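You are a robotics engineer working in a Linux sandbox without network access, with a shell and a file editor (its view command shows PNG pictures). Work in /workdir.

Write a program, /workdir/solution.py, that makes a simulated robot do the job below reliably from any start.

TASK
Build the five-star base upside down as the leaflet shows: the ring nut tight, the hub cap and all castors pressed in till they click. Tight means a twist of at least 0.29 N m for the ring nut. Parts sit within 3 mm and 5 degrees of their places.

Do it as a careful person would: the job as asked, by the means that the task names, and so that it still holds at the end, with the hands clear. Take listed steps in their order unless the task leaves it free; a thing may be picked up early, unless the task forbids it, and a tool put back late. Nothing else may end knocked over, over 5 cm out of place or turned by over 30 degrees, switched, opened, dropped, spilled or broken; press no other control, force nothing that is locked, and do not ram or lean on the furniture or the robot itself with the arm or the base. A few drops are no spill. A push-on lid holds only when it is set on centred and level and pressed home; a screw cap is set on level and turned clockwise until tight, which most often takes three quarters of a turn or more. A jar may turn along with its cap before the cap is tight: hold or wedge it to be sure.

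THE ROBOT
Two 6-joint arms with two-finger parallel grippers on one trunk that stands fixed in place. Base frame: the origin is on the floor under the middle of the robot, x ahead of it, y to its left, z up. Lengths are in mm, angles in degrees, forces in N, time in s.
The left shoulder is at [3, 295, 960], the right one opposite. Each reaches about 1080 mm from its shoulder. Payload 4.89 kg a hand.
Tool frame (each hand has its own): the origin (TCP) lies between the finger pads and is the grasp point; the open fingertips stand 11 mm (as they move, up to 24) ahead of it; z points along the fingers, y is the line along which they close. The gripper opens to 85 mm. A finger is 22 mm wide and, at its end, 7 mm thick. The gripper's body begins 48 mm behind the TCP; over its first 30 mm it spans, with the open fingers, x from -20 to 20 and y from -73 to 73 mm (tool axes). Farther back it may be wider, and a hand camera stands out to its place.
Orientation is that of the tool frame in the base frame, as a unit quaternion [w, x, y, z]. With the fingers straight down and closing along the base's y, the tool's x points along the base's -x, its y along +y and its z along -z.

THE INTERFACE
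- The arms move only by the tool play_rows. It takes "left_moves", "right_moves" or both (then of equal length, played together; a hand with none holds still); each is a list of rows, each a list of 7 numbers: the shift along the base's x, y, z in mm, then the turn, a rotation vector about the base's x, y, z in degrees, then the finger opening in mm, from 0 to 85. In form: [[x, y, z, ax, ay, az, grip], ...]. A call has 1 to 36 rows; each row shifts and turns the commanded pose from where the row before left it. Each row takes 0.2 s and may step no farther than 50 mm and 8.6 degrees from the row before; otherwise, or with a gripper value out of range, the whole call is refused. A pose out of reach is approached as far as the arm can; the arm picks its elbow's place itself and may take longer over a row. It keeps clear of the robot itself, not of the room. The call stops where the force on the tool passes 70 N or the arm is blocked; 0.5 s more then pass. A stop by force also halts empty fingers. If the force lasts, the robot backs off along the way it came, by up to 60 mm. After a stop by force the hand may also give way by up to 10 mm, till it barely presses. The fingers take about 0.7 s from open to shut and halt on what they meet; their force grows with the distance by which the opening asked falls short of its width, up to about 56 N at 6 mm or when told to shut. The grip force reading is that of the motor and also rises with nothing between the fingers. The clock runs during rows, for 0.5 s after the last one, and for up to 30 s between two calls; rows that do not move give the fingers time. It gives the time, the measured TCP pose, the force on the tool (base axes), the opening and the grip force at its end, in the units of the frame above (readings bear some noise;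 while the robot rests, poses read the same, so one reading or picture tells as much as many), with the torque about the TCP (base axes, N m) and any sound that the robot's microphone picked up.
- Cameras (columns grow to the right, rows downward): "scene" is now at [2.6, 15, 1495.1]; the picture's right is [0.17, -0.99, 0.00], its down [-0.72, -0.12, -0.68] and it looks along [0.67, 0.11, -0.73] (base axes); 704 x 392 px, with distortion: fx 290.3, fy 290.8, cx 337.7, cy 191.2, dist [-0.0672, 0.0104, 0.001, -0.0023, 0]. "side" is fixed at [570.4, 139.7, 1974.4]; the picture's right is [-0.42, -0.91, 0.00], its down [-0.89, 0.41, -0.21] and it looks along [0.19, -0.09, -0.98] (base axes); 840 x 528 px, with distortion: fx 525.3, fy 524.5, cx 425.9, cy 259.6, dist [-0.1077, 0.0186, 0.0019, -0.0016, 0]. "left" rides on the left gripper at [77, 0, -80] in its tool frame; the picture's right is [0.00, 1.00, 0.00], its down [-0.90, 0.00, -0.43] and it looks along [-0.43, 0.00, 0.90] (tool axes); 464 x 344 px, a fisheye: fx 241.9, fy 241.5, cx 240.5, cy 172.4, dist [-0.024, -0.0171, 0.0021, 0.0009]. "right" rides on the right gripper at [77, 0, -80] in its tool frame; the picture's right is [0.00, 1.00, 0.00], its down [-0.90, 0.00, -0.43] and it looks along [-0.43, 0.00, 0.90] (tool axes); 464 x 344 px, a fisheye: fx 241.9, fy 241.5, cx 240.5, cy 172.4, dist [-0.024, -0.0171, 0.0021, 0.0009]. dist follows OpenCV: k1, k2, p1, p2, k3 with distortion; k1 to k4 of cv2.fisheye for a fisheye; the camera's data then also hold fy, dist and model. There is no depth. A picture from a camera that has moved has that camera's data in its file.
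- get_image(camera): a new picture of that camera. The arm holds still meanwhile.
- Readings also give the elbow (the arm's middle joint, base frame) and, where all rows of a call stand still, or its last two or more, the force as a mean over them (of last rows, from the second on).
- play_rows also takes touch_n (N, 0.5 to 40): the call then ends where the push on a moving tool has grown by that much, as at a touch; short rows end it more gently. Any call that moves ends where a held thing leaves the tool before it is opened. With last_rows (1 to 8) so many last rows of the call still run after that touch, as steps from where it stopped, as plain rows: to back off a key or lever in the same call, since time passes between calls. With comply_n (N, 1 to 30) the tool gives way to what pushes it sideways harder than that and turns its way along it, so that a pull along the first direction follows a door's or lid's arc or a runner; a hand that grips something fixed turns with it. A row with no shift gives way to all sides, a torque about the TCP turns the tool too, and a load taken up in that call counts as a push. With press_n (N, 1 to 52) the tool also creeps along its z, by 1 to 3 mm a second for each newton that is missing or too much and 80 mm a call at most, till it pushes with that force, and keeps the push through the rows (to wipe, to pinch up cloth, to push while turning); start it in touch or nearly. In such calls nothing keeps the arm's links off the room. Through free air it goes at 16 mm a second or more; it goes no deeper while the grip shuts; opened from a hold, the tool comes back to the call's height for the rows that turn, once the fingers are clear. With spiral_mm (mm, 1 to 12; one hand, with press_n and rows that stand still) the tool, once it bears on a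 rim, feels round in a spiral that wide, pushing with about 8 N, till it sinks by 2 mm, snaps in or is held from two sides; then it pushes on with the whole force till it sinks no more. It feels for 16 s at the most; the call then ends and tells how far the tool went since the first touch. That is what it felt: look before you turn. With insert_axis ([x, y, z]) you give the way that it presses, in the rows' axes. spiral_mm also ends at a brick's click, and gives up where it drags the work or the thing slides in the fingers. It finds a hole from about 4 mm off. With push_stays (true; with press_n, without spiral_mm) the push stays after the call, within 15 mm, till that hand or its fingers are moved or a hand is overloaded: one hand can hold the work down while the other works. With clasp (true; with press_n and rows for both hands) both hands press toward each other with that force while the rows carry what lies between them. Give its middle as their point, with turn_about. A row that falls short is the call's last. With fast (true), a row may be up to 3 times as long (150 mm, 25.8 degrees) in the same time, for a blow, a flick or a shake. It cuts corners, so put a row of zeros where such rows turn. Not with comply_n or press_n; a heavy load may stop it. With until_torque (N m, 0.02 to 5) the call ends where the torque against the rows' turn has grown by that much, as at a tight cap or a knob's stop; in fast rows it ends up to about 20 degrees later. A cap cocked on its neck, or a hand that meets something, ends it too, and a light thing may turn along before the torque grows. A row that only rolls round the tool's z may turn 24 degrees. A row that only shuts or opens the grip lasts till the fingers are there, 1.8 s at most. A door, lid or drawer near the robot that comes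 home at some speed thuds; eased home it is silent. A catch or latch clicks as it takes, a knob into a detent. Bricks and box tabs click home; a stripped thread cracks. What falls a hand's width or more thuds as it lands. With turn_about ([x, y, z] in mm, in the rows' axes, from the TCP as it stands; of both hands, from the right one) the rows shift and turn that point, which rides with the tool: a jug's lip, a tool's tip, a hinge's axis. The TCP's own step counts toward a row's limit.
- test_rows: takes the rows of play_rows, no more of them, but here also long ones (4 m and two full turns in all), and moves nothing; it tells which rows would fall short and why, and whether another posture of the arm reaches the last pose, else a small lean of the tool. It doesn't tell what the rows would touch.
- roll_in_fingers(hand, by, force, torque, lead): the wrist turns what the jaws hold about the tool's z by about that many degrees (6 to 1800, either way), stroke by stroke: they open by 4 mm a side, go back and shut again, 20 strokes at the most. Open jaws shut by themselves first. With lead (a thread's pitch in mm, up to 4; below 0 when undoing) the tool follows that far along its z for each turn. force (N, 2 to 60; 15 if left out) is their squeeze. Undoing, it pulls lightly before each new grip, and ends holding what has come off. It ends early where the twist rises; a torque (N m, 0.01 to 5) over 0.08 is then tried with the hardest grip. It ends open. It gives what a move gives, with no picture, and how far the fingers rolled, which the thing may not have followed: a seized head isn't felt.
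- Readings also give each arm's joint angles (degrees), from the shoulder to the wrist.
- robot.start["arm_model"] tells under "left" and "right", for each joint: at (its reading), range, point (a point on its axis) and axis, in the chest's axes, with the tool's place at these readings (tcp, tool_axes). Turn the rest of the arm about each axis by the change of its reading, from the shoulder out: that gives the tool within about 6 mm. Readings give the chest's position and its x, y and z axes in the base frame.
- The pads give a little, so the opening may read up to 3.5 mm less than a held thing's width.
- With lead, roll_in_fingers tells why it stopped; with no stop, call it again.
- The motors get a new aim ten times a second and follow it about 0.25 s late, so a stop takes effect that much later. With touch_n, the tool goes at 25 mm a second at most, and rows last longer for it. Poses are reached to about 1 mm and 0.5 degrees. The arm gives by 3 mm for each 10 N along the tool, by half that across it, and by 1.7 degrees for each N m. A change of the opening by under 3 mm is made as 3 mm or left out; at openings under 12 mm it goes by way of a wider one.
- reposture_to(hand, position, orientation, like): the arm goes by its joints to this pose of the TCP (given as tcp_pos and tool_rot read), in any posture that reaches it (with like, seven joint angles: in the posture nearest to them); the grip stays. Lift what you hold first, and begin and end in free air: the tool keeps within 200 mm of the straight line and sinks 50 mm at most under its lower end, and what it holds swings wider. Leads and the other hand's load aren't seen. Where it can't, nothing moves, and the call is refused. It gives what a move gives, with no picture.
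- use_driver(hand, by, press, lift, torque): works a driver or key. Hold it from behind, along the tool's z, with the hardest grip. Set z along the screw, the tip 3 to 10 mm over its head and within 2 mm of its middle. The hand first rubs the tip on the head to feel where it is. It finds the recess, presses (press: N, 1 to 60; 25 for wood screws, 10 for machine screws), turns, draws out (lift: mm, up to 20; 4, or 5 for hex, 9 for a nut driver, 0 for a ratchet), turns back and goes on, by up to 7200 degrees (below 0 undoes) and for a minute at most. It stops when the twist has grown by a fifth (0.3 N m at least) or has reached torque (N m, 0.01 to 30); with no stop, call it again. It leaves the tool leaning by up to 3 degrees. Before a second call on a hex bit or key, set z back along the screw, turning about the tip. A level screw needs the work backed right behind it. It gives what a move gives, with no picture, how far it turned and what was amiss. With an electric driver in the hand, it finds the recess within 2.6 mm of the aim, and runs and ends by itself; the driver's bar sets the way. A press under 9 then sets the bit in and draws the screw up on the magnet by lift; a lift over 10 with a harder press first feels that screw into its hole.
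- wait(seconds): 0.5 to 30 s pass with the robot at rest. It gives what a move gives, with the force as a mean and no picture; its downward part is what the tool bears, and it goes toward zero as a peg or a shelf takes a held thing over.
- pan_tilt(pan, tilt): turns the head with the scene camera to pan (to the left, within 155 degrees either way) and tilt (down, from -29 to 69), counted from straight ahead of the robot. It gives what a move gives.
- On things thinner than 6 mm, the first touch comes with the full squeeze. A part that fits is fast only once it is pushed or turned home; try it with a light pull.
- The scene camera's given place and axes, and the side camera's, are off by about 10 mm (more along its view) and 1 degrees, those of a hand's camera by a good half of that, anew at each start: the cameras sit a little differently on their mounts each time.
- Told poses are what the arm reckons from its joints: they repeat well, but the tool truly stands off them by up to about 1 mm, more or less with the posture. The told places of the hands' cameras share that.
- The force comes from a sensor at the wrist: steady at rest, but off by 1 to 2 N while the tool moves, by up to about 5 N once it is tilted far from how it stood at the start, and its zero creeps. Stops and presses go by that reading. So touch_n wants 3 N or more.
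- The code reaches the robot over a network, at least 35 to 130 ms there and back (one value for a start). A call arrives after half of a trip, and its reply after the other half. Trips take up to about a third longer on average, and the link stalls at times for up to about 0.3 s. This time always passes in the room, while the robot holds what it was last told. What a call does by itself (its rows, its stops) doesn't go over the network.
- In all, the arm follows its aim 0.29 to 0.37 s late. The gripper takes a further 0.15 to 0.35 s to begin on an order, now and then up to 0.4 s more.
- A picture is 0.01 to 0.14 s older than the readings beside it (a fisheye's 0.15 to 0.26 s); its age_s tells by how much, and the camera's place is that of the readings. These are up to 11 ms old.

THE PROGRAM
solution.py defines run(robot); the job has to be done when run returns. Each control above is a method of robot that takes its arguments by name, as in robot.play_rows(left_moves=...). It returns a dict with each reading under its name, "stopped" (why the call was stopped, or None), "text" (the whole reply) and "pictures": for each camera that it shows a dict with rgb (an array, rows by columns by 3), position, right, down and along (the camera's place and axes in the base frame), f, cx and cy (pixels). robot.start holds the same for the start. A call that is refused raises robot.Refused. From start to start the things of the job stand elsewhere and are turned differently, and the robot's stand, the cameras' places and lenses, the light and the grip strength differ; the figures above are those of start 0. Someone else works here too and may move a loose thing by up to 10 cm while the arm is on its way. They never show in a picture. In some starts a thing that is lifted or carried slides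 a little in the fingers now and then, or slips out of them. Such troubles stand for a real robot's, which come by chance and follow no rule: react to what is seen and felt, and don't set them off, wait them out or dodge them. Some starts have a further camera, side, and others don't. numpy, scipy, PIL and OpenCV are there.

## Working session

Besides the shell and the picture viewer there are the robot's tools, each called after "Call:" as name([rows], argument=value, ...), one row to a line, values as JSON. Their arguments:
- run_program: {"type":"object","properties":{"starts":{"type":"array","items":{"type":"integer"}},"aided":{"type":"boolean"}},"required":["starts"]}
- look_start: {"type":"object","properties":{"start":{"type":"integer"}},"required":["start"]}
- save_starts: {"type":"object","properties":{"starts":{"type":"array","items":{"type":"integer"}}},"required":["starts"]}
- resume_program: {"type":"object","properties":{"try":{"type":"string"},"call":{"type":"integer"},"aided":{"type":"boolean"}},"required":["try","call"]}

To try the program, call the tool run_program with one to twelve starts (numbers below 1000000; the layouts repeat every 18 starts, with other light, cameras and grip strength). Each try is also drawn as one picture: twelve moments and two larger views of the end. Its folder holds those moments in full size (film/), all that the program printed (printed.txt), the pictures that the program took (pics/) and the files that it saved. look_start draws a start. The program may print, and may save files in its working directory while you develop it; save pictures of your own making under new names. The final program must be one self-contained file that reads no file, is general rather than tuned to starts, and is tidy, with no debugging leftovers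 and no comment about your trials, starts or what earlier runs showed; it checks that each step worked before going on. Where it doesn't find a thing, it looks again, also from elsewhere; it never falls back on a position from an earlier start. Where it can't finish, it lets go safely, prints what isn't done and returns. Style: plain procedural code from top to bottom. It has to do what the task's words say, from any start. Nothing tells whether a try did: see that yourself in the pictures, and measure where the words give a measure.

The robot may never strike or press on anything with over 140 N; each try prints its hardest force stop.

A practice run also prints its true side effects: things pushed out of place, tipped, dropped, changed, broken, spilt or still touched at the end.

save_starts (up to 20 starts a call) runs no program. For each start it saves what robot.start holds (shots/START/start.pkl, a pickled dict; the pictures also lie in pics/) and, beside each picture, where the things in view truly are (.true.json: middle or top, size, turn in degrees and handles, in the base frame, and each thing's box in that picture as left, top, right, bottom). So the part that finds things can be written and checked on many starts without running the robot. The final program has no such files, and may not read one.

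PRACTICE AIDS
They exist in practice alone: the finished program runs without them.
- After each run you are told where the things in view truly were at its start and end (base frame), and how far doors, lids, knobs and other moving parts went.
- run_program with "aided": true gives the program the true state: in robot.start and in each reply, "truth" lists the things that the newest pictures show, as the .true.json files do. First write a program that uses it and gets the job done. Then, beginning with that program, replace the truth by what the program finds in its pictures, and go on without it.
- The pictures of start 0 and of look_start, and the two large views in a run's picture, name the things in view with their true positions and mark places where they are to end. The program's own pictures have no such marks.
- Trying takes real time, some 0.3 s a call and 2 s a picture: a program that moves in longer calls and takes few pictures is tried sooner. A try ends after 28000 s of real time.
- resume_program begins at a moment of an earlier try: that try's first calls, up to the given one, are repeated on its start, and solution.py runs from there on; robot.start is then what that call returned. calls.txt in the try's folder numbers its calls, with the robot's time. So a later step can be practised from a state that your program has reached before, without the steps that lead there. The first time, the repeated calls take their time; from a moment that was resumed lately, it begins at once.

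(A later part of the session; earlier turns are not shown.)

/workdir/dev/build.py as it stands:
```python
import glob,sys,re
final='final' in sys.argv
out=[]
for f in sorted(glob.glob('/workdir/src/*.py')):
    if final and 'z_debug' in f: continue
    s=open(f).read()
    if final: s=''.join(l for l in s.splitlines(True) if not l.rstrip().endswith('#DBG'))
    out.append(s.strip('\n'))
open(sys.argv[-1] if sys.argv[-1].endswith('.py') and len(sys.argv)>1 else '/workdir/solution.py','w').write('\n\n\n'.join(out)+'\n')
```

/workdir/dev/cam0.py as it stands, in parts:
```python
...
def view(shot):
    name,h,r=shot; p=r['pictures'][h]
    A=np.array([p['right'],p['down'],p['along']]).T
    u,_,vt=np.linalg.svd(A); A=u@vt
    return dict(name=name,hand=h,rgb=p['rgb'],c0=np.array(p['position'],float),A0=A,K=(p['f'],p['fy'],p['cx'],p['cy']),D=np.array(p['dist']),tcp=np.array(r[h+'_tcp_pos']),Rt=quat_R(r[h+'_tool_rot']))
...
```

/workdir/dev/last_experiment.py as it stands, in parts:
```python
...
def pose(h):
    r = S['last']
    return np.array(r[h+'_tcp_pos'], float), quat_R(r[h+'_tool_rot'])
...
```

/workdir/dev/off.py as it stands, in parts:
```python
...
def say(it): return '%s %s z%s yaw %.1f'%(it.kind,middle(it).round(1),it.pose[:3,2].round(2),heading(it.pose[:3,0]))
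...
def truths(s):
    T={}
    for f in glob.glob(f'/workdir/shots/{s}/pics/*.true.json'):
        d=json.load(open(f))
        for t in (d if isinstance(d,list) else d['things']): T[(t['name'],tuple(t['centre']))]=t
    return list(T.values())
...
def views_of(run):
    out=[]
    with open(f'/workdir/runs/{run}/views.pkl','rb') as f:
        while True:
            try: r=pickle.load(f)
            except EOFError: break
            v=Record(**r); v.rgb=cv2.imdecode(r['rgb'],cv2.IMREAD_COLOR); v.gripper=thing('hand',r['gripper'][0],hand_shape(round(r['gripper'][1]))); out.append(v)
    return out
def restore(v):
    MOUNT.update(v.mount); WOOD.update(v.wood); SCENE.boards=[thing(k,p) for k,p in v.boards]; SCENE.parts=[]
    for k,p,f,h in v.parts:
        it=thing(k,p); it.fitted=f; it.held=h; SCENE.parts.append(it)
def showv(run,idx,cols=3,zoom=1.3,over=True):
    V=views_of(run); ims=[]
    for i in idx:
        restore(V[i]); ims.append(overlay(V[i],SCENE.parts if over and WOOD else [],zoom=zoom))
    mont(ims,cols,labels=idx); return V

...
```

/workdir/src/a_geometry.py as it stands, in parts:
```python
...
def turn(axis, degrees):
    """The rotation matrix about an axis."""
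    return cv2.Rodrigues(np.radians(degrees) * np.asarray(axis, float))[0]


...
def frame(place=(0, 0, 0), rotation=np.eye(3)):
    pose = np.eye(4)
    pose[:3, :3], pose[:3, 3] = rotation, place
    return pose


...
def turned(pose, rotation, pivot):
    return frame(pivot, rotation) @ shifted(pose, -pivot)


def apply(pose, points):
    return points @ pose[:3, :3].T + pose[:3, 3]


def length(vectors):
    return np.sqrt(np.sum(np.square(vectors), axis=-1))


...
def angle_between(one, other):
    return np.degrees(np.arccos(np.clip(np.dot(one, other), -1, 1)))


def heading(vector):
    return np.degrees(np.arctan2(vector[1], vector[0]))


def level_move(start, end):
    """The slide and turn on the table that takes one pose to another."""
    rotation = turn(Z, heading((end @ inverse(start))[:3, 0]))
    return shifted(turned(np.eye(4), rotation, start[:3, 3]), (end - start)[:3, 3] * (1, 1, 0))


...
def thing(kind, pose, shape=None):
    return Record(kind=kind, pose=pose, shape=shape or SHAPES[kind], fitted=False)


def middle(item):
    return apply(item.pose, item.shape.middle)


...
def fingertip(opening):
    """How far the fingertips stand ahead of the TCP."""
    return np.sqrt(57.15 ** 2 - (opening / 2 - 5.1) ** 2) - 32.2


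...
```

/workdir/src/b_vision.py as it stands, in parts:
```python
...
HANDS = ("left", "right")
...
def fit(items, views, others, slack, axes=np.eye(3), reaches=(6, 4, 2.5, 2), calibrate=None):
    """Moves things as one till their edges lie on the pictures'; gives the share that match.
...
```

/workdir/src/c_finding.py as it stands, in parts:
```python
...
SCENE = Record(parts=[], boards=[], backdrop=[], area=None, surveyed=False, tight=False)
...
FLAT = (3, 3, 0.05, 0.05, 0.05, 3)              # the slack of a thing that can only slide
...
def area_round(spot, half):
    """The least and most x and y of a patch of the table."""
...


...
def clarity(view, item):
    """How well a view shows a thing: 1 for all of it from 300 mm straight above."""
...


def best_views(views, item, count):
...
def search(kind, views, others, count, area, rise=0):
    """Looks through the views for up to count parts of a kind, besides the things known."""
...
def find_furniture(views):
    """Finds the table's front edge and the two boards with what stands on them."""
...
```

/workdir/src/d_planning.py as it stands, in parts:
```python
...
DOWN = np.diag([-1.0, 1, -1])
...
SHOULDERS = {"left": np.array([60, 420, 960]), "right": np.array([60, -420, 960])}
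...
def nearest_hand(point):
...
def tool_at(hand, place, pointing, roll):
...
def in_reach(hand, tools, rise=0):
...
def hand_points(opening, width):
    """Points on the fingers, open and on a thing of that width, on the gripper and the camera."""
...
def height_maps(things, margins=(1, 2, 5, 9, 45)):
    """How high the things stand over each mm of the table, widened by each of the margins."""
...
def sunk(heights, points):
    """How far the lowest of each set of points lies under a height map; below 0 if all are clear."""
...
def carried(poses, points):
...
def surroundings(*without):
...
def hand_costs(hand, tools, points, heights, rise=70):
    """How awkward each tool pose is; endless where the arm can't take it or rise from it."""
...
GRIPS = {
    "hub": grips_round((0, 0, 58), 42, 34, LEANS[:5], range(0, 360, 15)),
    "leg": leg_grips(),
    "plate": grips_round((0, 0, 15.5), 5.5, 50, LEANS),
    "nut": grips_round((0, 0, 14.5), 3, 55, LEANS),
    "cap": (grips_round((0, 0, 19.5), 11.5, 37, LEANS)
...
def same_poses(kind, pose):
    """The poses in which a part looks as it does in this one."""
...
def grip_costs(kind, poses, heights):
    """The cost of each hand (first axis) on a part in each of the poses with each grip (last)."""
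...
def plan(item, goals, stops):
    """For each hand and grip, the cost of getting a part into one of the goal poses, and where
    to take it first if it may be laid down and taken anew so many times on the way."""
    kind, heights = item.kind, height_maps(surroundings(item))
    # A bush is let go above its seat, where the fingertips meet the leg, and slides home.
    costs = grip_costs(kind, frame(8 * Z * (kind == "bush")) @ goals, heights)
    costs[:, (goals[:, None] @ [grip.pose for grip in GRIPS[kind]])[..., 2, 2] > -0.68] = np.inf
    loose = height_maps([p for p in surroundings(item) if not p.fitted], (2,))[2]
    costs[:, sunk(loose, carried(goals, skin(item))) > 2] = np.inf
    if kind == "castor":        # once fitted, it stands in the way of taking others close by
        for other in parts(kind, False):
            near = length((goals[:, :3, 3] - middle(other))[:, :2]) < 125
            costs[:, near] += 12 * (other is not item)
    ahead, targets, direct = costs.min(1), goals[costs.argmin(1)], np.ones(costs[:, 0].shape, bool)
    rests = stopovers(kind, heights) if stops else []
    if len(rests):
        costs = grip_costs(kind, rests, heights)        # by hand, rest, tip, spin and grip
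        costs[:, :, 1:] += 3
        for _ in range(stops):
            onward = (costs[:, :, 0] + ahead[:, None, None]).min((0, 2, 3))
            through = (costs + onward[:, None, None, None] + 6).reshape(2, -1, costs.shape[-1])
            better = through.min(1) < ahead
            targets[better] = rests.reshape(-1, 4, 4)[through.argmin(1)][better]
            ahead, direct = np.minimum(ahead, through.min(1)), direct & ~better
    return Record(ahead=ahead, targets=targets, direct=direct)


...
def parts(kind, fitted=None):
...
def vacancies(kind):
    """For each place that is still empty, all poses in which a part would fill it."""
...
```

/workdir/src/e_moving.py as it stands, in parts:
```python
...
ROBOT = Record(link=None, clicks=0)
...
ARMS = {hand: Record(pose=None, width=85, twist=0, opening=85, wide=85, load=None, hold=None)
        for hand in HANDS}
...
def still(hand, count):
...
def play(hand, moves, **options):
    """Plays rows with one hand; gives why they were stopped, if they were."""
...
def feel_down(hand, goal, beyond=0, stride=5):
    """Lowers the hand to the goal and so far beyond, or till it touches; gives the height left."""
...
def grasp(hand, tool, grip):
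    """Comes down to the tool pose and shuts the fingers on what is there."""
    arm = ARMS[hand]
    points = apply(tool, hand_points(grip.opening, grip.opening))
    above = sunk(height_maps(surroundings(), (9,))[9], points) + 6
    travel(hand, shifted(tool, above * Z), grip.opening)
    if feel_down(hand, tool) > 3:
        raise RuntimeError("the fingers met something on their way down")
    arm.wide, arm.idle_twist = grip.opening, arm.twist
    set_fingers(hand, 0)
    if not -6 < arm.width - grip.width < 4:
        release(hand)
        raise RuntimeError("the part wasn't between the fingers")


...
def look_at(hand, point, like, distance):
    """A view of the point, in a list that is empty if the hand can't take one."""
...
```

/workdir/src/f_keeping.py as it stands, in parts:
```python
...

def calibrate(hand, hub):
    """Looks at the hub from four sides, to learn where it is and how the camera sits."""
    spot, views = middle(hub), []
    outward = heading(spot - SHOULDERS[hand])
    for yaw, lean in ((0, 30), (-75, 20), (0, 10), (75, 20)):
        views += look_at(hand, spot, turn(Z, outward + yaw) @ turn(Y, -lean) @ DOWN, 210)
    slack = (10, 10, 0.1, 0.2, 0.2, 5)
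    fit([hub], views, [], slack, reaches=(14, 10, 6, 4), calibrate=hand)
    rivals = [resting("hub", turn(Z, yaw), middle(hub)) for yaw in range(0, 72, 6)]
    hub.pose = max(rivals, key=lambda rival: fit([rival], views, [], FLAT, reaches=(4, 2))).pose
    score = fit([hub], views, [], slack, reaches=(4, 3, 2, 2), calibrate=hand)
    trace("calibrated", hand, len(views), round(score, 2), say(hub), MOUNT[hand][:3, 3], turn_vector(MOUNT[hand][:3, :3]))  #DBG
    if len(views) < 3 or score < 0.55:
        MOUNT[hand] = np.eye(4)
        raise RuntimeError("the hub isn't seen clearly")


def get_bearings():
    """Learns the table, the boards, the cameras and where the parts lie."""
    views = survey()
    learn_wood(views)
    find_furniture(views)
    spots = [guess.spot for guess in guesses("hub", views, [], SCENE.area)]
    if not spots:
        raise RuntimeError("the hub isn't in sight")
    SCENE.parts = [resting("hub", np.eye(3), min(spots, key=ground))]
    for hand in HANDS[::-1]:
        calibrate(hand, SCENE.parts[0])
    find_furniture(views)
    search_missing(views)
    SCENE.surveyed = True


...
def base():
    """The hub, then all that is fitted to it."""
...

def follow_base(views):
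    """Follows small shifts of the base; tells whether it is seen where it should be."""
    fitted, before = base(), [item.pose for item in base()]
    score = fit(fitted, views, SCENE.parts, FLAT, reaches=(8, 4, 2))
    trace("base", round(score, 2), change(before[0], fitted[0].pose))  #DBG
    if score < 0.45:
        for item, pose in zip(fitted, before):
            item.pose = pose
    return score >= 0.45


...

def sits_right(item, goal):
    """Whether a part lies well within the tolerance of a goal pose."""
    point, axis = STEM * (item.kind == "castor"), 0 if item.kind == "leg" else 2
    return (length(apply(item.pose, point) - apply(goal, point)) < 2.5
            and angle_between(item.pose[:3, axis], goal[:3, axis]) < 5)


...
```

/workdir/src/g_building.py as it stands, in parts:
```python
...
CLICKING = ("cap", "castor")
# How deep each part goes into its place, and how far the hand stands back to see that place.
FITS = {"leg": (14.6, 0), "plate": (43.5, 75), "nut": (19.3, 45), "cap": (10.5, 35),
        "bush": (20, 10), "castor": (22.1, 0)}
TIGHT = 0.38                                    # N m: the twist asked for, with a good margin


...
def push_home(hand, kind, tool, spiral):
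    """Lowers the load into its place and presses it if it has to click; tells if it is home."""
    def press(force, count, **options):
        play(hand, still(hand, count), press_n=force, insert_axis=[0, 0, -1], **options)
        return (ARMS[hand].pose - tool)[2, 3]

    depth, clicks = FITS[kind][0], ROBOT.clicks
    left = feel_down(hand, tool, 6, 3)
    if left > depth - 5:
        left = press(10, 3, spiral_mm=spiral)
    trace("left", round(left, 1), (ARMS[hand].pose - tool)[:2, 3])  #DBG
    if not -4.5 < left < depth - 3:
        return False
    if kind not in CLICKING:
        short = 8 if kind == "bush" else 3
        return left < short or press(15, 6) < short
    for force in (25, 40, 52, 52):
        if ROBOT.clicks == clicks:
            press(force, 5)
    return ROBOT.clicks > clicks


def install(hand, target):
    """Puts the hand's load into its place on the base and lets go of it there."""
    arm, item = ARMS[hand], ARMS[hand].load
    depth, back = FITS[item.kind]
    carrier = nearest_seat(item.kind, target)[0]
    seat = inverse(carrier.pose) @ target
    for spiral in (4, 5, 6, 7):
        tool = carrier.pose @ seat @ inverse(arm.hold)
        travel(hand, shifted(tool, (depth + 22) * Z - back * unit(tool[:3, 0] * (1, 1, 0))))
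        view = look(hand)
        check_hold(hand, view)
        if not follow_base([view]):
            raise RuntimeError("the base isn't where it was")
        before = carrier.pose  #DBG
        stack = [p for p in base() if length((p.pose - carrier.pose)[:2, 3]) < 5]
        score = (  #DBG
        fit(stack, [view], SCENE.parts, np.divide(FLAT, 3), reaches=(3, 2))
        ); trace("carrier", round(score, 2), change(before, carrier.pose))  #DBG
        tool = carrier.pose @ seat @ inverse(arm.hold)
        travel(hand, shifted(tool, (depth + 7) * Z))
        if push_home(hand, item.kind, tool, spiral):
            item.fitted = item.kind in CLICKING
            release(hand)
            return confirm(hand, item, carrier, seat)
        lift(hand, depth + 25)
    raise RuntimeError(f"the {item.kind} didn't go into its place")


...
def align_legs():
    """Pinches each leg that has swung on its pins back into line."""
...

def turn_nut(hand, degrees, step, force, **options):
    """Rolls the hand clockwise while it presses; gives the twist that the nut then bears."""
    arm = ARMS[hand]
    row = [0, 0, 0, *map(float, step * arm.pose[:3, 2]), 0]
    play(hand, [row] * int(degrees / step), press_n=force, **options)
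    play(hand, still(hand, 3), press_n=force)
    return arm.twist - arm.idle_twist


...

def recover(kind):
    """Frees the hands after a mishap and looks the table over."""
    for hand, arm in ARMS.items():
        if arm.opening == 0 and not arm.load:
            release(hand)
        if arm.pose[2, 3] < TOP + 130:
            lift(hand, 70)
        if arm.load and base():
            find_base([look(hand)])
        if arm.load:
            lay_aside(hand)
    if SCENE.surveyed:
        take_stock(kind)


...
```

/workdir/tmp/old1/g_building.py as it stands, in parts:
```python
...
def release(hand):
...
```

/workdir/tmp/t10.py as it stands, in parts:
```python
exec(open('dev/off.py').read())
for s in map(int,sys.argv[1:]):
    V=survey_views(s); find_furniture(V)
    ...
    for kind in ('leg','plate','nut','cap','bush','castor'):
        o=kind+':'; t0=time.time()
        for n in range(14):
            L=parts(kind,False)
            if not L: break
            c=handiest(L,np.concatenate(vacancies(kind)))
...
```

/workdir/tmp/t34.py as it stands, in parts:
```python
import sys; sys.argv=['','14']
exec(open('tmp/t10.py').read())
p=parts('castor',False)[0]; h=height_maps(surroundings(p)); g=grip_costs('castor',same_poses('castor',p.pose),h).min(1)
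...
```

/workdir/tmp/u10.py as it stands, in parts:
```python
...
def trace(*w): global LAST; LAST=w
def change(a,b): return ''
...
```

View /workdir/runs/011_start17/film.png

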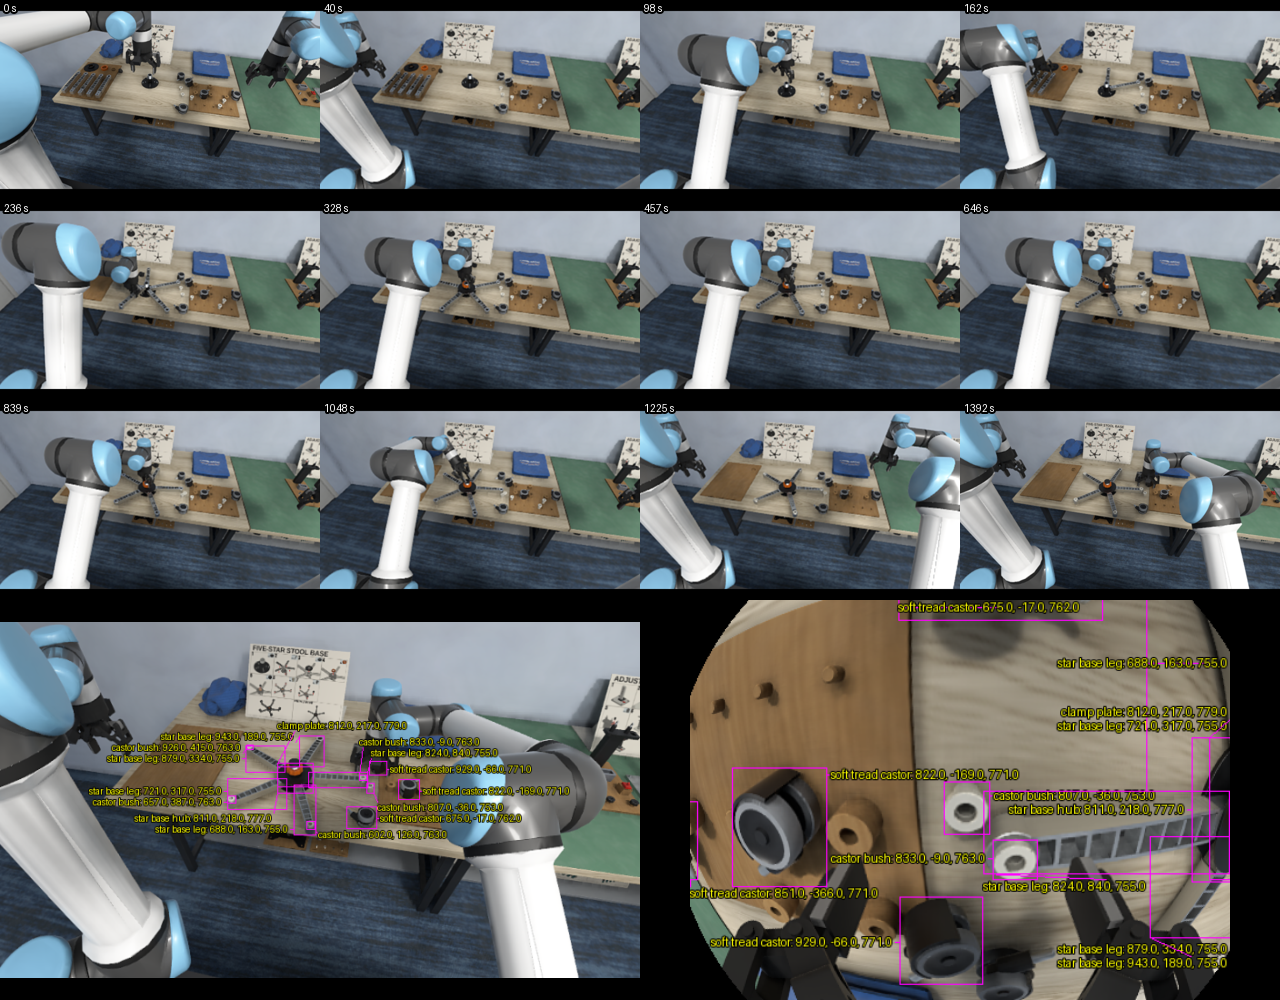

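```bash
cd /workdir && cat > tmp/u11.py <<'E'
exec(open('dev/off.py').read())
V=views_of('011_start17'); restore(V[17]); find_furniture(V[:8]); restore(V[-1])
print(SCENE.area, [b.pose[:3,3] for b in SCENE.boards])
it=parts('bush',False)[0]; print(say(it)); goals=np.concatenate(vacancies('bush')); print(goals[0,:3,3])
w=plan(it,goals,0); print('place',w.ahead.min(1))
print('pick',grip_costs('bush',same_poses('bush',it.pose),height_maps(surroundings(it))).min((1,2)))
h=height_maps(surroundings(it)); g=frame(8*Z)@goals
for hand in HANDS:
    for gr in GRIPS['bush'][:7]:
        t=g@gr.pose; print(hand,round(angle_between(t[0,:3,2],-Z)),in_reach(hand,t).sum(),in_reach(hand,t,70).sum(),np.isfinite(hand_costs(hand,t,hand_points(gr.opening,gr.width),h)).sum(),np.sort(sunk(h[1],carried(t,hand_points(gr.opening,gr.width))))[:3])
for s in (0,1,4,16): print([(t['name'],t['centre'],t['size']) for t in truths(s) if not any(k in t['name'] for k in ('castor','leg','hub','plate'))])
E
python3 tmp/u11.py
```

```text
[[ 610. -447.]
 [1092.  829.]] [array([852., 639., 740.]), array([ 808., -217.,  740.])]
bush [806.2 -36.  753.6] z[-0. -0.  1.] yaw 0.0
[1032.27  168.3   750.17]
place [inf inf]
pick [0.16 0.03]
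left 0 0 0 0 [-3.14 -3.14 -3.13]
left 15 0 0 0 [-3.15 -3.14 -3.14]
left 15 0 0 0 [-3.19 -3.17 -3.16]
left 30 5 5 5 [-3.16 -3.15 -3.14]
left 30 3 3 3 [-3.16 -3.15 -3.14]
left 45 7 7 7 [-3.17 -3.16 -3.16]
left 45 5 5 5 [-3.17 -3.16 -3.16]
right 0 0 0 0 [-3.14 -3.14 -3.13]
right 15 0 0 0 [-3.15 -3.14 -3.14]
right 15 0 0 0 [-3.19 -3.17 -3.16]
right 30 0 0 0 [-3.16 -3.15 -3.14]
right 30 0 0 0 [-3.16 -3.15 -3.14]
right 45 0 0 0 [-3.17 -3.16 -3.16]
right 45 0 0 0 [-3.17 -3.16 -3.16]
[]
[]
[]
[]
```

```bash
cd /workdir && python3 - <<'E'
p='src/d_planning.py'; s=open(p).read()
s=s.replace("loose = height_maps([p for p in surroundings(item) if not p.fitted], (2,))[2]","loose = height_maps([p for p in SCENE.parts if not p.fitted and p is not item], (2,))[2]")
open(p,'w').write(s)

p='src/f_keeping.py'; s=open(p).read()
s=s.replace('''def calibrate(hand, hub):
    """Looks at the hub from four sides, to learn where it is and how the camera sits."""
    spot, views = middle(hub), []
    outward = heading(spot - SHOULDERS[hand])
    for yaw, lean in ((0, 30), (-75, 20), (0, 10), (75, 20)):
        views += look_at(hand, spot, turn(Z, outward + yaw) @ turn(Y, -lean) @ DOWN, 210)
''','''def calibrate(hand, hub, far_views):
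    """Looks at the hub from four sides, to learn where it is and how the camera sits."""
    spot, views = middle(hub), []
    outward = turn(Z, heading(spot - SHOULDERS[hand]))
    for yaw, lean, aside in ((0, 30, 50), (-75, 20, 0), (0, 10, -50), (75, 20, 0)):
        views += look_at(hand, spot + aside * outward @ Y,
                         outward @ turn(Z, yaw) @ turn(Y, -lean) @ DOWN, 210)
''')
s=s.replace('''    score = fit([hub], views, [], slack, reaches=(4, 3, 2, 2), calibrate=hand)
''','''    more = [view for view in far_views if view.hand == hand and clarity(view, hub) > 0.25]
    score = fit([hub], views + more, [], slack, reaches=(5, 4, 3, 2, 2), calibrate=hand)
''')
s=s.replace("calibrate(hand, SCENE.parts[0])","calibrate(hand, SCENE.parts[0], views)")
a=s.index('def follow_base'); b=s.index('def sits_right')
s=s[:a]+'''def move_base(moves, views, enough):
    """Moves the base by that move which the views bear out best; tells whether they bear out any."""
    fitted, loose = base(), [p for p in SCENE.parts if not p.fitted]
    best = (0.45, fitted)
    for move in moves:
        rival = [thing(p.kind, move @ p.pose) for p in fitted]
        score = fit(rival, views, loose + rival, FLAT, reaches=(8, 4, 2))
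        best = max(best, (score - abs(heading(move[:3, 0])) / 1000, rival), key=first)
        if best[0] > enough:
            break
    trace("base", round(best[0], 2), len(moves), change(fitted[0].pose, best[1][0].pose))  #DBG
    for item, rival in zip(fitted, best[1]):
        item.pose = rival.pose
    return best[1] is not fitted


def follow_base(views):
    """Follows small shifts and turns of the base; tells whether it is seen about where it was."""
    return move_base([turned(np.eye(4), turn(Z, yaw), middle(base()[0]))
                      for yaw in (0, 1.5, -1.5, 3, -3, 5, -5, 7, -7, 10, -10)], views, 0.65)


def find_base(views):
    """Finds the base where it was or, if it was moved, by its legs or its bare hub."""
    centre, marks = middle(base()[0]), parts("leg", True) or base()
    views = best_views(views, base()[0], 4)
    if not follow_base(views):
        found = search(marks[0].kind, views, [p for p in SCENE.parts if not p.fitted], len(marks),
                       area_round(centre, 280))
        moves = [level_move(known.pose, seen.pose) for seen, known in product(found, marks)
                 if seen.pose[2, 2] > 0.99]
        move_base([move for move in moves if length(apply(move, centre) - centre) < 160], views, 1)


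'''+s[b:]
open(p,'w').write(s)

p='src/g_building.py'; s=open(p).read()
s=s.replace('''# How deep each part goes into its place, and how far the hand stands back to see that place.
FITS = {"leg": (14.6, 0), "plate": (43.5, 75), "nut": (19.3, 45), "cap": (10.5, 35),
        "bush": (20, 10), "castor": (22.1, 0)}
TIGHT = 0.38                                    # N m: the twist asked for, with a good margin
''','''# How deep each part goes into its place, how far short of that it may stop by a light push, and
# how far the hand stands back to see the place.
FITS = {"leg": (14.6, 3, 0), "plate": (43.5, 3, 75), "nut": (19.3, 3, 45), "cap": (10.5, 6, 35),
        "bush": (20, 8, 10), "castor": (22.1, 7, 25)}
TIGHT = 0.29                                    # N m
''')
a=s.index('    depth, clicks = FITS[kind][0]'); b=s.index('    for force in (25, 40, 52, 52)')
s=s[:a]+'''    (depth, short, _), clicks = FITS[kind], ROBOT.clicks
    left = feel_down(hand, tool, 6, 3)
    if left > max(depth - 5, short):
        left = press(10, 3, spiral_mm=spiral)
    if short < left < depth - 3:                # caught on the way in
        left = press(12, 3, spiral_mm=2)
    trace("left", round(left, 1), (ARMS[hand].pose - tool)[:2, 3])  #DBG
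    if kind not in CLICKING or not -4.5 < left < short:
        return -4.5 < left < short
'''+s[b:]
s=s.replace("depth, back = FITS[item.kind]","depth, _, back = FITS[item.kind]")
a=s.index('def turn_nut'); b=s.index('def recover')
s=s[:a]+'''def roll_nut(hand, step, count, **options):
    """Rolls the hand clockwise by so many steps; gives why it was stopped, if it was."""
    return play(hand, [[0, 0, 0, *map(float, step * ARMS[hand].pose[:3, 2]), 0]] * count, **options)


def twist_nut(hand):
    """Winds up the twist on the snug nut by degrees, pressing so that the base stays; gives the
    most that the nut has borne at rest."""
    arm, twist = ARMS[hand], 0
    for force in (20, 20, 20, 25, 30, 35, 40):
        roll_nut(hand, 0.75, 2, press_n=force)
        play(hand, still(hand, 3), press_n=force)
        twist = max(twist, arm.twist - arm.idle_twist)
        if twist > 1.8 * TIGHT:
            break
    return twist


def tighten():
    """Screws the ring nut down stroke by stroke, till it bears more than the twist that is asked."""
    align_legs()
    hub, nut = parts("hub")[0], parts("nut")[0]
    place = hub.pose[:3, 3] + (50.5 + fingertip(55)) * Z
    hand = nearest_hand(place)
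    for _ in range(6):
        grasp(hand, tool_at(hand, place, -Z, 156), Record(width=55, opening=70))
        snug = roll_nut(hand, 8.5, 36, press_n=8, until_torque=0.18)
        twist = twist_nut(hand) if snug else 0
        release(hand)
        trace("stroke", snug, round(twist, 2))  #DBG
        SCENE.tight = twist > 1.2 * TIGHT
        if SCENE.tight:
            nut.pose = hub.pose @ frame(47.6 * Z)
        if snug and not follow_base(look_at(hand, middle(hub), DOWN, 300)):
            raise RuntimeError("the base isn't where it was")
        if SCENE.tight:
            return
    raise RuntimeError("the ring nut doesn't get tight")


'''+s[b:]
open(p,'w').write(s)
E
sed -n '/^def push_home/,/^def install/p' src/g_building.py
```

```text
def push_home(hand, kind, tool, spiral):
    """Lowers the load into its place and presses it if it has to click; tells if it is home."""
    def press(force, count, **options):
        play(hand, still(hand, count), press_n=force, insert_axis=[0, 0, -1], **options)
        return (ARMS[hand].pose - tool)[2, 3]

    (depth, short, _), clicks = FITS[kind], ROBOT.clicks
    left = feel_down(hand, tool, 6, 3)
    if left > max(depth - 5, short):
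        left = press(10, 3, spiral_mm=spiral)
    if short < left < depth - 3:                # caught on the way in
        left = press(12, 3, spiral_mm=2)
    trace("left", round(left, 1), (ARMS[hand].pose - tool)[:2, 3])  #DBG
    if kind not in CLICKING or not -4.5 < left < short:
        return -4.5 < left < short
    for force in (25, 40, 52, 52):
        if ROBOT.clicks == clicks:
            press(force, 5)
    return ROBOT.clicks > clicks


def install(hand, target):
```

```bash
cd /workdir && python3 - <<'E'
p='src/g_building.py'; s=open(p).read()
a=s.index('    if kind not in CLICKING or not -4.5'); b=s.index('def install')
s=s[:a]+'''    near = -4.5 < left < short
    for force in (25, 40, 52, 52):
        if kind in CLICKING and near and ROBOT.clicks == clicks:
            press(force, 5)
    return ROBOT.clicks > clicks if kind in CLICKING else near


'''+s[b:]
open(p,'w').write(s)
p='src/e_moving.py'; s=open(p).read()
s=s.replace('''    if feel_down(hand, tool) > 3:
''','''    if all(feel_down(hand, tool) > 3 for _ in range(2)):
''')
open(p,'w').write(s)
s=open('tmp/t10.py').read()
s=s.replace("for s in map(int,sys.argv[1:]):","ROT=float(os.environ.get('ROT',0))\nfor s in map(int,sys.argv[1:]):")
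s=s.replace("        o=kind+':'; t0=time.time()\n","        o=kind+':'; t0=time.time()\n        if kind=='cap':\n            for p in base(): p.pose=turned(p.pose,turn(Z,ROT*(-1)**s),hub.pose[:3,3].copy())\n")
open('tmp/t10.py','w').write(s)
E
(python3 tmp/t3.py 0 1 2 3 4 5 6 7 > tmp/o1 & python3 tmp/t3.py 8 9 10 11 12 13 14 15 > tmp/o2; wait); cat tmp/o1 tmp/o2 | grep "castor\|MISS"
```

```text
0 castor 60.8s 0.60(7,77°) 0.55(77,0°) 0.54(6,1°) 0.49(5,87°) 0.49(3,1°) 
1 castor 8.6s 0.65(3,90°) 0.64(87,0°) 0.64(0,91°) 0.57(0,89°) 0.57(1,93°) 
2 castor 9.4s 0.71(103,0°) 0.69(1,91°) 0.63(4,73°) 0.61(2,89°) 0.60(1,89°) 
3 castor 8.1s 0.68(5,88°) 0.64(3,90°) 0.62(163,1°) 0.62(0,90°) 0.53(3,74°) 
4 castor 8.2s 0.70(0,89°) 0.67(83,0°) 0.65(6,89°) 0.65(2,0°) 0.60(6,89°) 
5 castor 8.5s 0.66(111,0°) 0.63(8,102°) 0.62(0,90°) 0.59(4,90°) 0.59(7,91°) 
6 castor 17.8s 0.74(7,89°) 0.66(91,89°) 0.60(7,90°) 0.57(4,96°) 0.53(5,99°) 
7 castor 11.7s 0.69(3,89°) 0.66(71,91°) 0.64(5,91°) 0.59(4,89°) 0.56(2,89°) 
8 castor 10.3s 0.71(3,90°) 0.70(7,91°) 0.68(2,91°) 0.57(66,91°) 0.55(3,90°) 
9 castor 11.5s 0.71(4,88°) 0.67(75,90°) 0.61(4,91°) 0.61(3,89°) 0.59(0,91°) 
10 castor 12.5s 0.64(3,91°) 0.62(2,89°) 0.61(83,89°) 0.61(7,89°) 0.58(4,78°) 
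11 castor 11.8s 0.72(2,91°) 0.70(176,0°) 0.67(4,90°) 0.61(4,88°) 0.57(6,99°) 
12 castor 7.2s 0.71(111,90°) 0.69(4,89°) 0.66(3,91°) 0.63(5,89°) 0.59(12,85°) 
13 castor 8.3s 0.66(130,0°) 0.64(7,90°) 0.64(3,89°) 0.62(3,91°) 0.61(1,90°) 
14 castor 25.4s 0.69(88,89°) 0.62(3,104°) 0.60(2,90°) 0.55(3,89°) 0.30(17,75°) 
15 castor 8.2s 0.72(5,92°) 0.68(5,98°) 0.65(124,1°) 0.64(4,1°) 0.59(6,99°) 
```

```bash
cd /workdir && (ROT=6 python3 tmp/t10.py 0 1 2 3 4 5 6 7 > tmp/o1 & ROT=6 python3 tmp/t10.py 8 9 10 11 12 13 14 15 > tmp/o2; wait); cat tmp/o1 tmp/o2 | grep "castor\|STUCK\|site" | cut -c1-220
```

```text
0 site [190.  116.5] 3 (0.2s) hub l 0.0 leg: l0(0>0) l0(0>0) l0(0>0) l1(0>0) l1(0>0) [4s]
   castor: r0(1>0) r1(2>0) r4(46>45) r4(35>45) r*10(2>0) l4(45>45) [8s]
1 site [200.   201.86] 15 (0.2s) hub l 0.0 leg: l0(0>0) l0(0>0) l0(0>0) l0(0>0) l1(3>0) [4s]
   castor: r0(1>0) r*10(1>0) l4(45>45) r*12(29>30) l4(45>45) r*12(0>0) l4(45>45) r*12(1>0) l4(45>45) [21s]
2 site [200.  176.5] 75 (0.2s) hub l 0.0 leg: l0(0>0) l0(0>0) l0(0>0) l1(0>0) l1(0>0) [4s]
   castor: r0(1>0) l4(45>45) r7(28>45) r*10(0>0) l4(45>45) r4(46>45) [9s]
3 site [180. 257.] 4 (0.2s) hub l 0.0 leg: l0(0>0) l0(0>0) l0(0>0) l1(0>0) l1(0>0) [4s]
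   castor: r0(1>0) l4(29>45) r7(44>45) l*11(15>15) l4(45>45) r*12(0>0) l4(45>45) [10s]
4 site [190.   301.23] -2 (0.2s) hub l 0.0 leg: l0(0>0) l0(0>0) l0(0>0) l1(0>0) l1(0>0) [4s]
   castor: r0(1>0) r2(30>30) r*10(0>0) l4(45>45) l*11(15>15) l4(45>45) r*12(0>0) l4(45>45) [14s]
5 site [180.  256.5] 6 (0.2s) hub l 0.0 leg: l0(0>0) l0(0>0) l0(0>0) l1(0>0) l1(0>0) [4s]
   castor: r0(0>0) r5(59>45) l*11(15>15) l4(45>45) r*11(15>15) l4(45>45) r*12(2>0) l4(45>45) [15s]
6 site [200.  194.5] 18 (0.2s) hub l 0.0 leg: l0(0>0) l0(0>0) l0(0>0) l0(0>0) l1(0>0) [4s]
   castor: r5(54>45) r5(55>45) r*10(0>0) l4(45>45) r*11(1>0) l4(45>45) r*12(1>0) l4(45>45) [14s]
7 site [190.  266.5] -2 (0.2s) hub l 0.0 leg: l0(0>0) l0(0>0) l0(0>0) l1(0>0) l1(12>15) [4s]
   castor: r*10(1>0) l4(45>45) l*12(14>15) l4(45>45) r*12(2>0) l4(45>45) r*12(0>0) l4(45>45) r*14(29>30) l4(45>45) [25s]
8 site [190.  266.5] 5 (0.1s) hub l 0.0 leg: l0(0>0) l0(0>0) l0(0>0) l1(0>0) l1(0>0) [4s]
   castor: r4(46>45) l5(47>45) r7(46>45) r*12(14>0) l4(45>45) l*10(1>0) l4(45>45) [11s]
9 site [190. 210.] 9 (0.2s) hub l 0.5 leg: l0(0>0) l0(0>0) l0(0>0) l1(0>0) l1(0>0) [4s]
   castor: r7(46>45) r*12(2>0) r4(45>45) r*11(0>0) l4(45>45) r*12(2>0) l4(45>45) r*12(29>30) r4(45>45) [19s]
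10 site [200.   268.37] 17 (0.2s) hub l 0.0 leg: l0(0>0) l0(0>0) l0(0>0) l1(0>0) l1(0>0) [4s]
   castor: l4(34>45) l5(46>45) l*10(1>0) r4(45>45) r*12(0>0) l4(45>45) r*12(1>0) l4(45>45) [16s]
11 site [180.   184.62] 3 (0.2s) hub l 0.6 leg: l0(0>0) l0(0>0) l1(0>0) l1(15>15) l1(0>0) [4s]
   castor: r1(1>0) r*10(16>0) l4(45>45) l*10(1>0) l4(45>45) r5(44>45) r*13(30>30) l4(45>45) [16s]
12 site [190.  291.5] 4 (0.2s) hub l 0.0 leg: l0(0>0) l0(0>0) l0(0>0) l1(0>0) l1(0>0) [4s]
   castor: r7(44>45) r*10(0>0) l4(45>45) l*12(14>0) l4(45>45) r*13(15>15) l4(45>45) l*13(14>20) l4(45>45) [20s]
13 site [190.  164.5] 82 (0.2s) hub l 0.0 leg: l0(0>0) l0(0>0) l0(0>0) l1(0>0) l1(0>0) [4s]
   castor: r0(1>0) r4(46>45) r5(45>45) r*12(1>0) l4(45>45) r*13(28>30) l4(45>45) [10s]
14 site [190.  291.5] 2 (0.2s) hub l 0.0 leg: l0(0>0) l0(0>0) l0(0>0) l1(0>0) l1(0>0) [4s]
   castor: l3(31>45) r5(60>45) r11(45>45) l*12(0>0) l4(45>45) l*13(1>0) l4(45>45) [12s]
15 site [200.  151.5] 16 (0.2s) hub l 0.0 leg: l0(0>0) l0(0>0) l0(0>0) l0(0>0) l7(0>0) [4s]
   castor: r0(2>0) r4(46>45) r4(48>45) r*11(11>0) l4(45>45) r*11(12>0) r4(45>45) [10s]
```

```bash
cd /workdir && python3 dev/build.py && (python3 dev/mock.py 4 > tmp/o1 2>&1 & python3 dev/mock.py 12 > tmp/o2 2>&1; wait); tail -n 22 tmp/o1; tail -n 22 tmp/o2; grep -h "calibrated\|MISHAP\|stroke" tmp/mock4/log.txt tmp/mock12/log.txt
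```

```text
HIT 414.6 left leg -5.0
415 released left bush gap 0.0 err 0.08 tilt 0.1
438 released right bush gap 0.0 err None tilt 0.0
HIT 462.0 left leg -2.9
HIT 462.2 left leg -5.0
463 released left bush gap 0.0 err 0.11 tilt 0.1
487 released right bush gap 0.0 err None tilt 0.0
HIT 509.8 left leg -1.1
HIT 510.0 left leg -3.1
HIT 510.2 left leg -3.2
511 released left bush gap 0.0 err 0.07 tilt 0.1
541 released right castor gap 0.0 err 0.29 tilt 0.3
570 released right castor gap 0.0 err 3.96 tilt 4.7
591 released right castor gap 0.0 err None tilt 90.0
621 released left castor gap 0.0 err 0.28 tilt 0.2
644 released left castor gap 0.0 err None tilt 90.0
670 released left castor gap 0.0 err 0.12 tilt 0.1
692 released right castor gap 0.0 err None tilt 90.0
723 released left castor gap 0.0 err 0.09 tilt 0.2
The base is built.
t 731.0000000000259
real 133.74371337890625
HIT 466.8 left leg -5.0
HIT 467.0 left leg -5.1
468 released left bush gap 0.0 err 0.1 tilt 0.2
487 released left bush gap 0.0 err None tilt 78.6
506 released left bush gap 0.0 err None tilt 0.0
HIT 525.6 left leg -1.7
HIT 525.8 left leg -3.0
HIT 526.0 left leg -3.2
527 released left bush gap 0.0 err 0.07 tilt 0.2
553 released right castor gap 0.0 err None tilt 90.0
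584 released left castor gap 0.0 err 0.34 tilt 0.2
607 released right castor gap 0.0 err None tilt 90.0
638 released left castor gap 0.0 err 0.26 tilt 0.2
660 released left castor gap 0.0 err None tilt 90.0
686 released left castor gap 0.0 err 0.19 tilt 0.1
708 released right castor gap 0.0 err None tilt 90.0
738 released left castor gap 0.0 err 0.11 tilt 0.1
761 released left castor gap 0.0 err None tilt 90.0
787 released left castor gap 0.0 err 0.28 tilt 0.1
The base is built.
t 795.6000000000373
real 149.65692472457886
  33.8 calibrated right 4 0.92 hub [897.  254.9 776.7] z[ 0. -0.  1.] yaw 14.1 [-2.   0.5 -4.9] [0.1 0.1 0.6]
  49.2 calibrated left 4 0.94 hub [897.1 255.  776.7] z[-0.  0.  1.] yaw 14.1 [-1.8 -0.5  5. ] [ 0.2 -0.6  0. ]
 265.0 stroke None 0
 282.8 stroke None 0
 300.6 stroke None 0
 328.8 stroke torque 0.53
  33.8 calibrated right 4 0.92 hub [901.7 237.5 776.7] z[ 0. -0.  1.] yaw 23.5 [-2.  -3.9 -0.4] [0.4 0.  0.2]
  49.0 calibrated left 4 0.95 hub [901.8 237.5 776.7] z[-0.  0.  1.] yaw 23.5 [0.1 3.1 2.3] [ 0.2  0.5 -0.4]
 261.6 stroke None 0
 279.4 stroke None 0
 297.2 stroke None 0
 325.4 stroke torque 0.53
```

```bash
cd /workdir && awk '$1>541 && $1<575' tmp/mock4/log.txt | grep -v "   \. " ; python3 - <<'E'
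exec(open('dev/off.py').read())
import shutil; os.makedirs('runs/mock',exist_ok=True); shutil.copy('tmp/mock4/views.pkl','runs/mock/views.pkl')
V=views_of('mock'); idx=[i for i,v in enumerate(V) if any(h and k=='castor' for k,p,f,h in v.parts)]; print(idx); showv('mock',idx[:4],cols=2,zoom=1.8)
E
```

```text
 544.2    view 82 right
 544.2 base 0.93 11 moved [-0.  -0.1  0. ] [0. 0. 0.]
 544.2 confirm 0.96 moved [-0.1 -0.1  0. ] [ 0.1  0.  -0. ]
 544.2 choice right 2.6 True 4 castor [ 904.  -154.6  808.4] z[-0.    0.01  1.  ] yaw 90.7
 547.2    view 83 right
 549.4    view 84 right
 549.4 inspect 0.89 castor [ 903.7 -154.7  808.6] z[-0.01  0.    1.  ] yaw 90.8 moved [-0.3 -0.1  0.2] [ 0.2 -0.4  0.1]
 549.4 choice right 2.6 True 4 castor [ 903.7 -154.7  808.6] z[-0.01  0.    1.  ] yaw 90.8
 561.4    view 85 right
 561.4 hold 0.87 moved [-1.3  0.1  1. ] [0.1 4.9 0. ]
 561.4 base 0.95 11 moved [-0.1 -0.1 -0. ] [ 0. -0.  0.]
 561.4 carrier 0.95 moved [-0. -0. -0.] [0. 0. 0.]
 566.2 left 0.2 [-0. -0.]
 573.0    view 86 right
 573.0 base 0.88 11 moved [0. 0. 0.] [-0.  0.  0.]
 573.0 confirm 0.91 moved [1.5 4.1 0.4] [-0.   0.2  0.3]
 573.0 choice right 10.3 False 111 castor [760.8 -21.6 770.6] z[-1.    0.08  0.  ] yaw 85.5
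[81, 85, 91, 97, 103]
```

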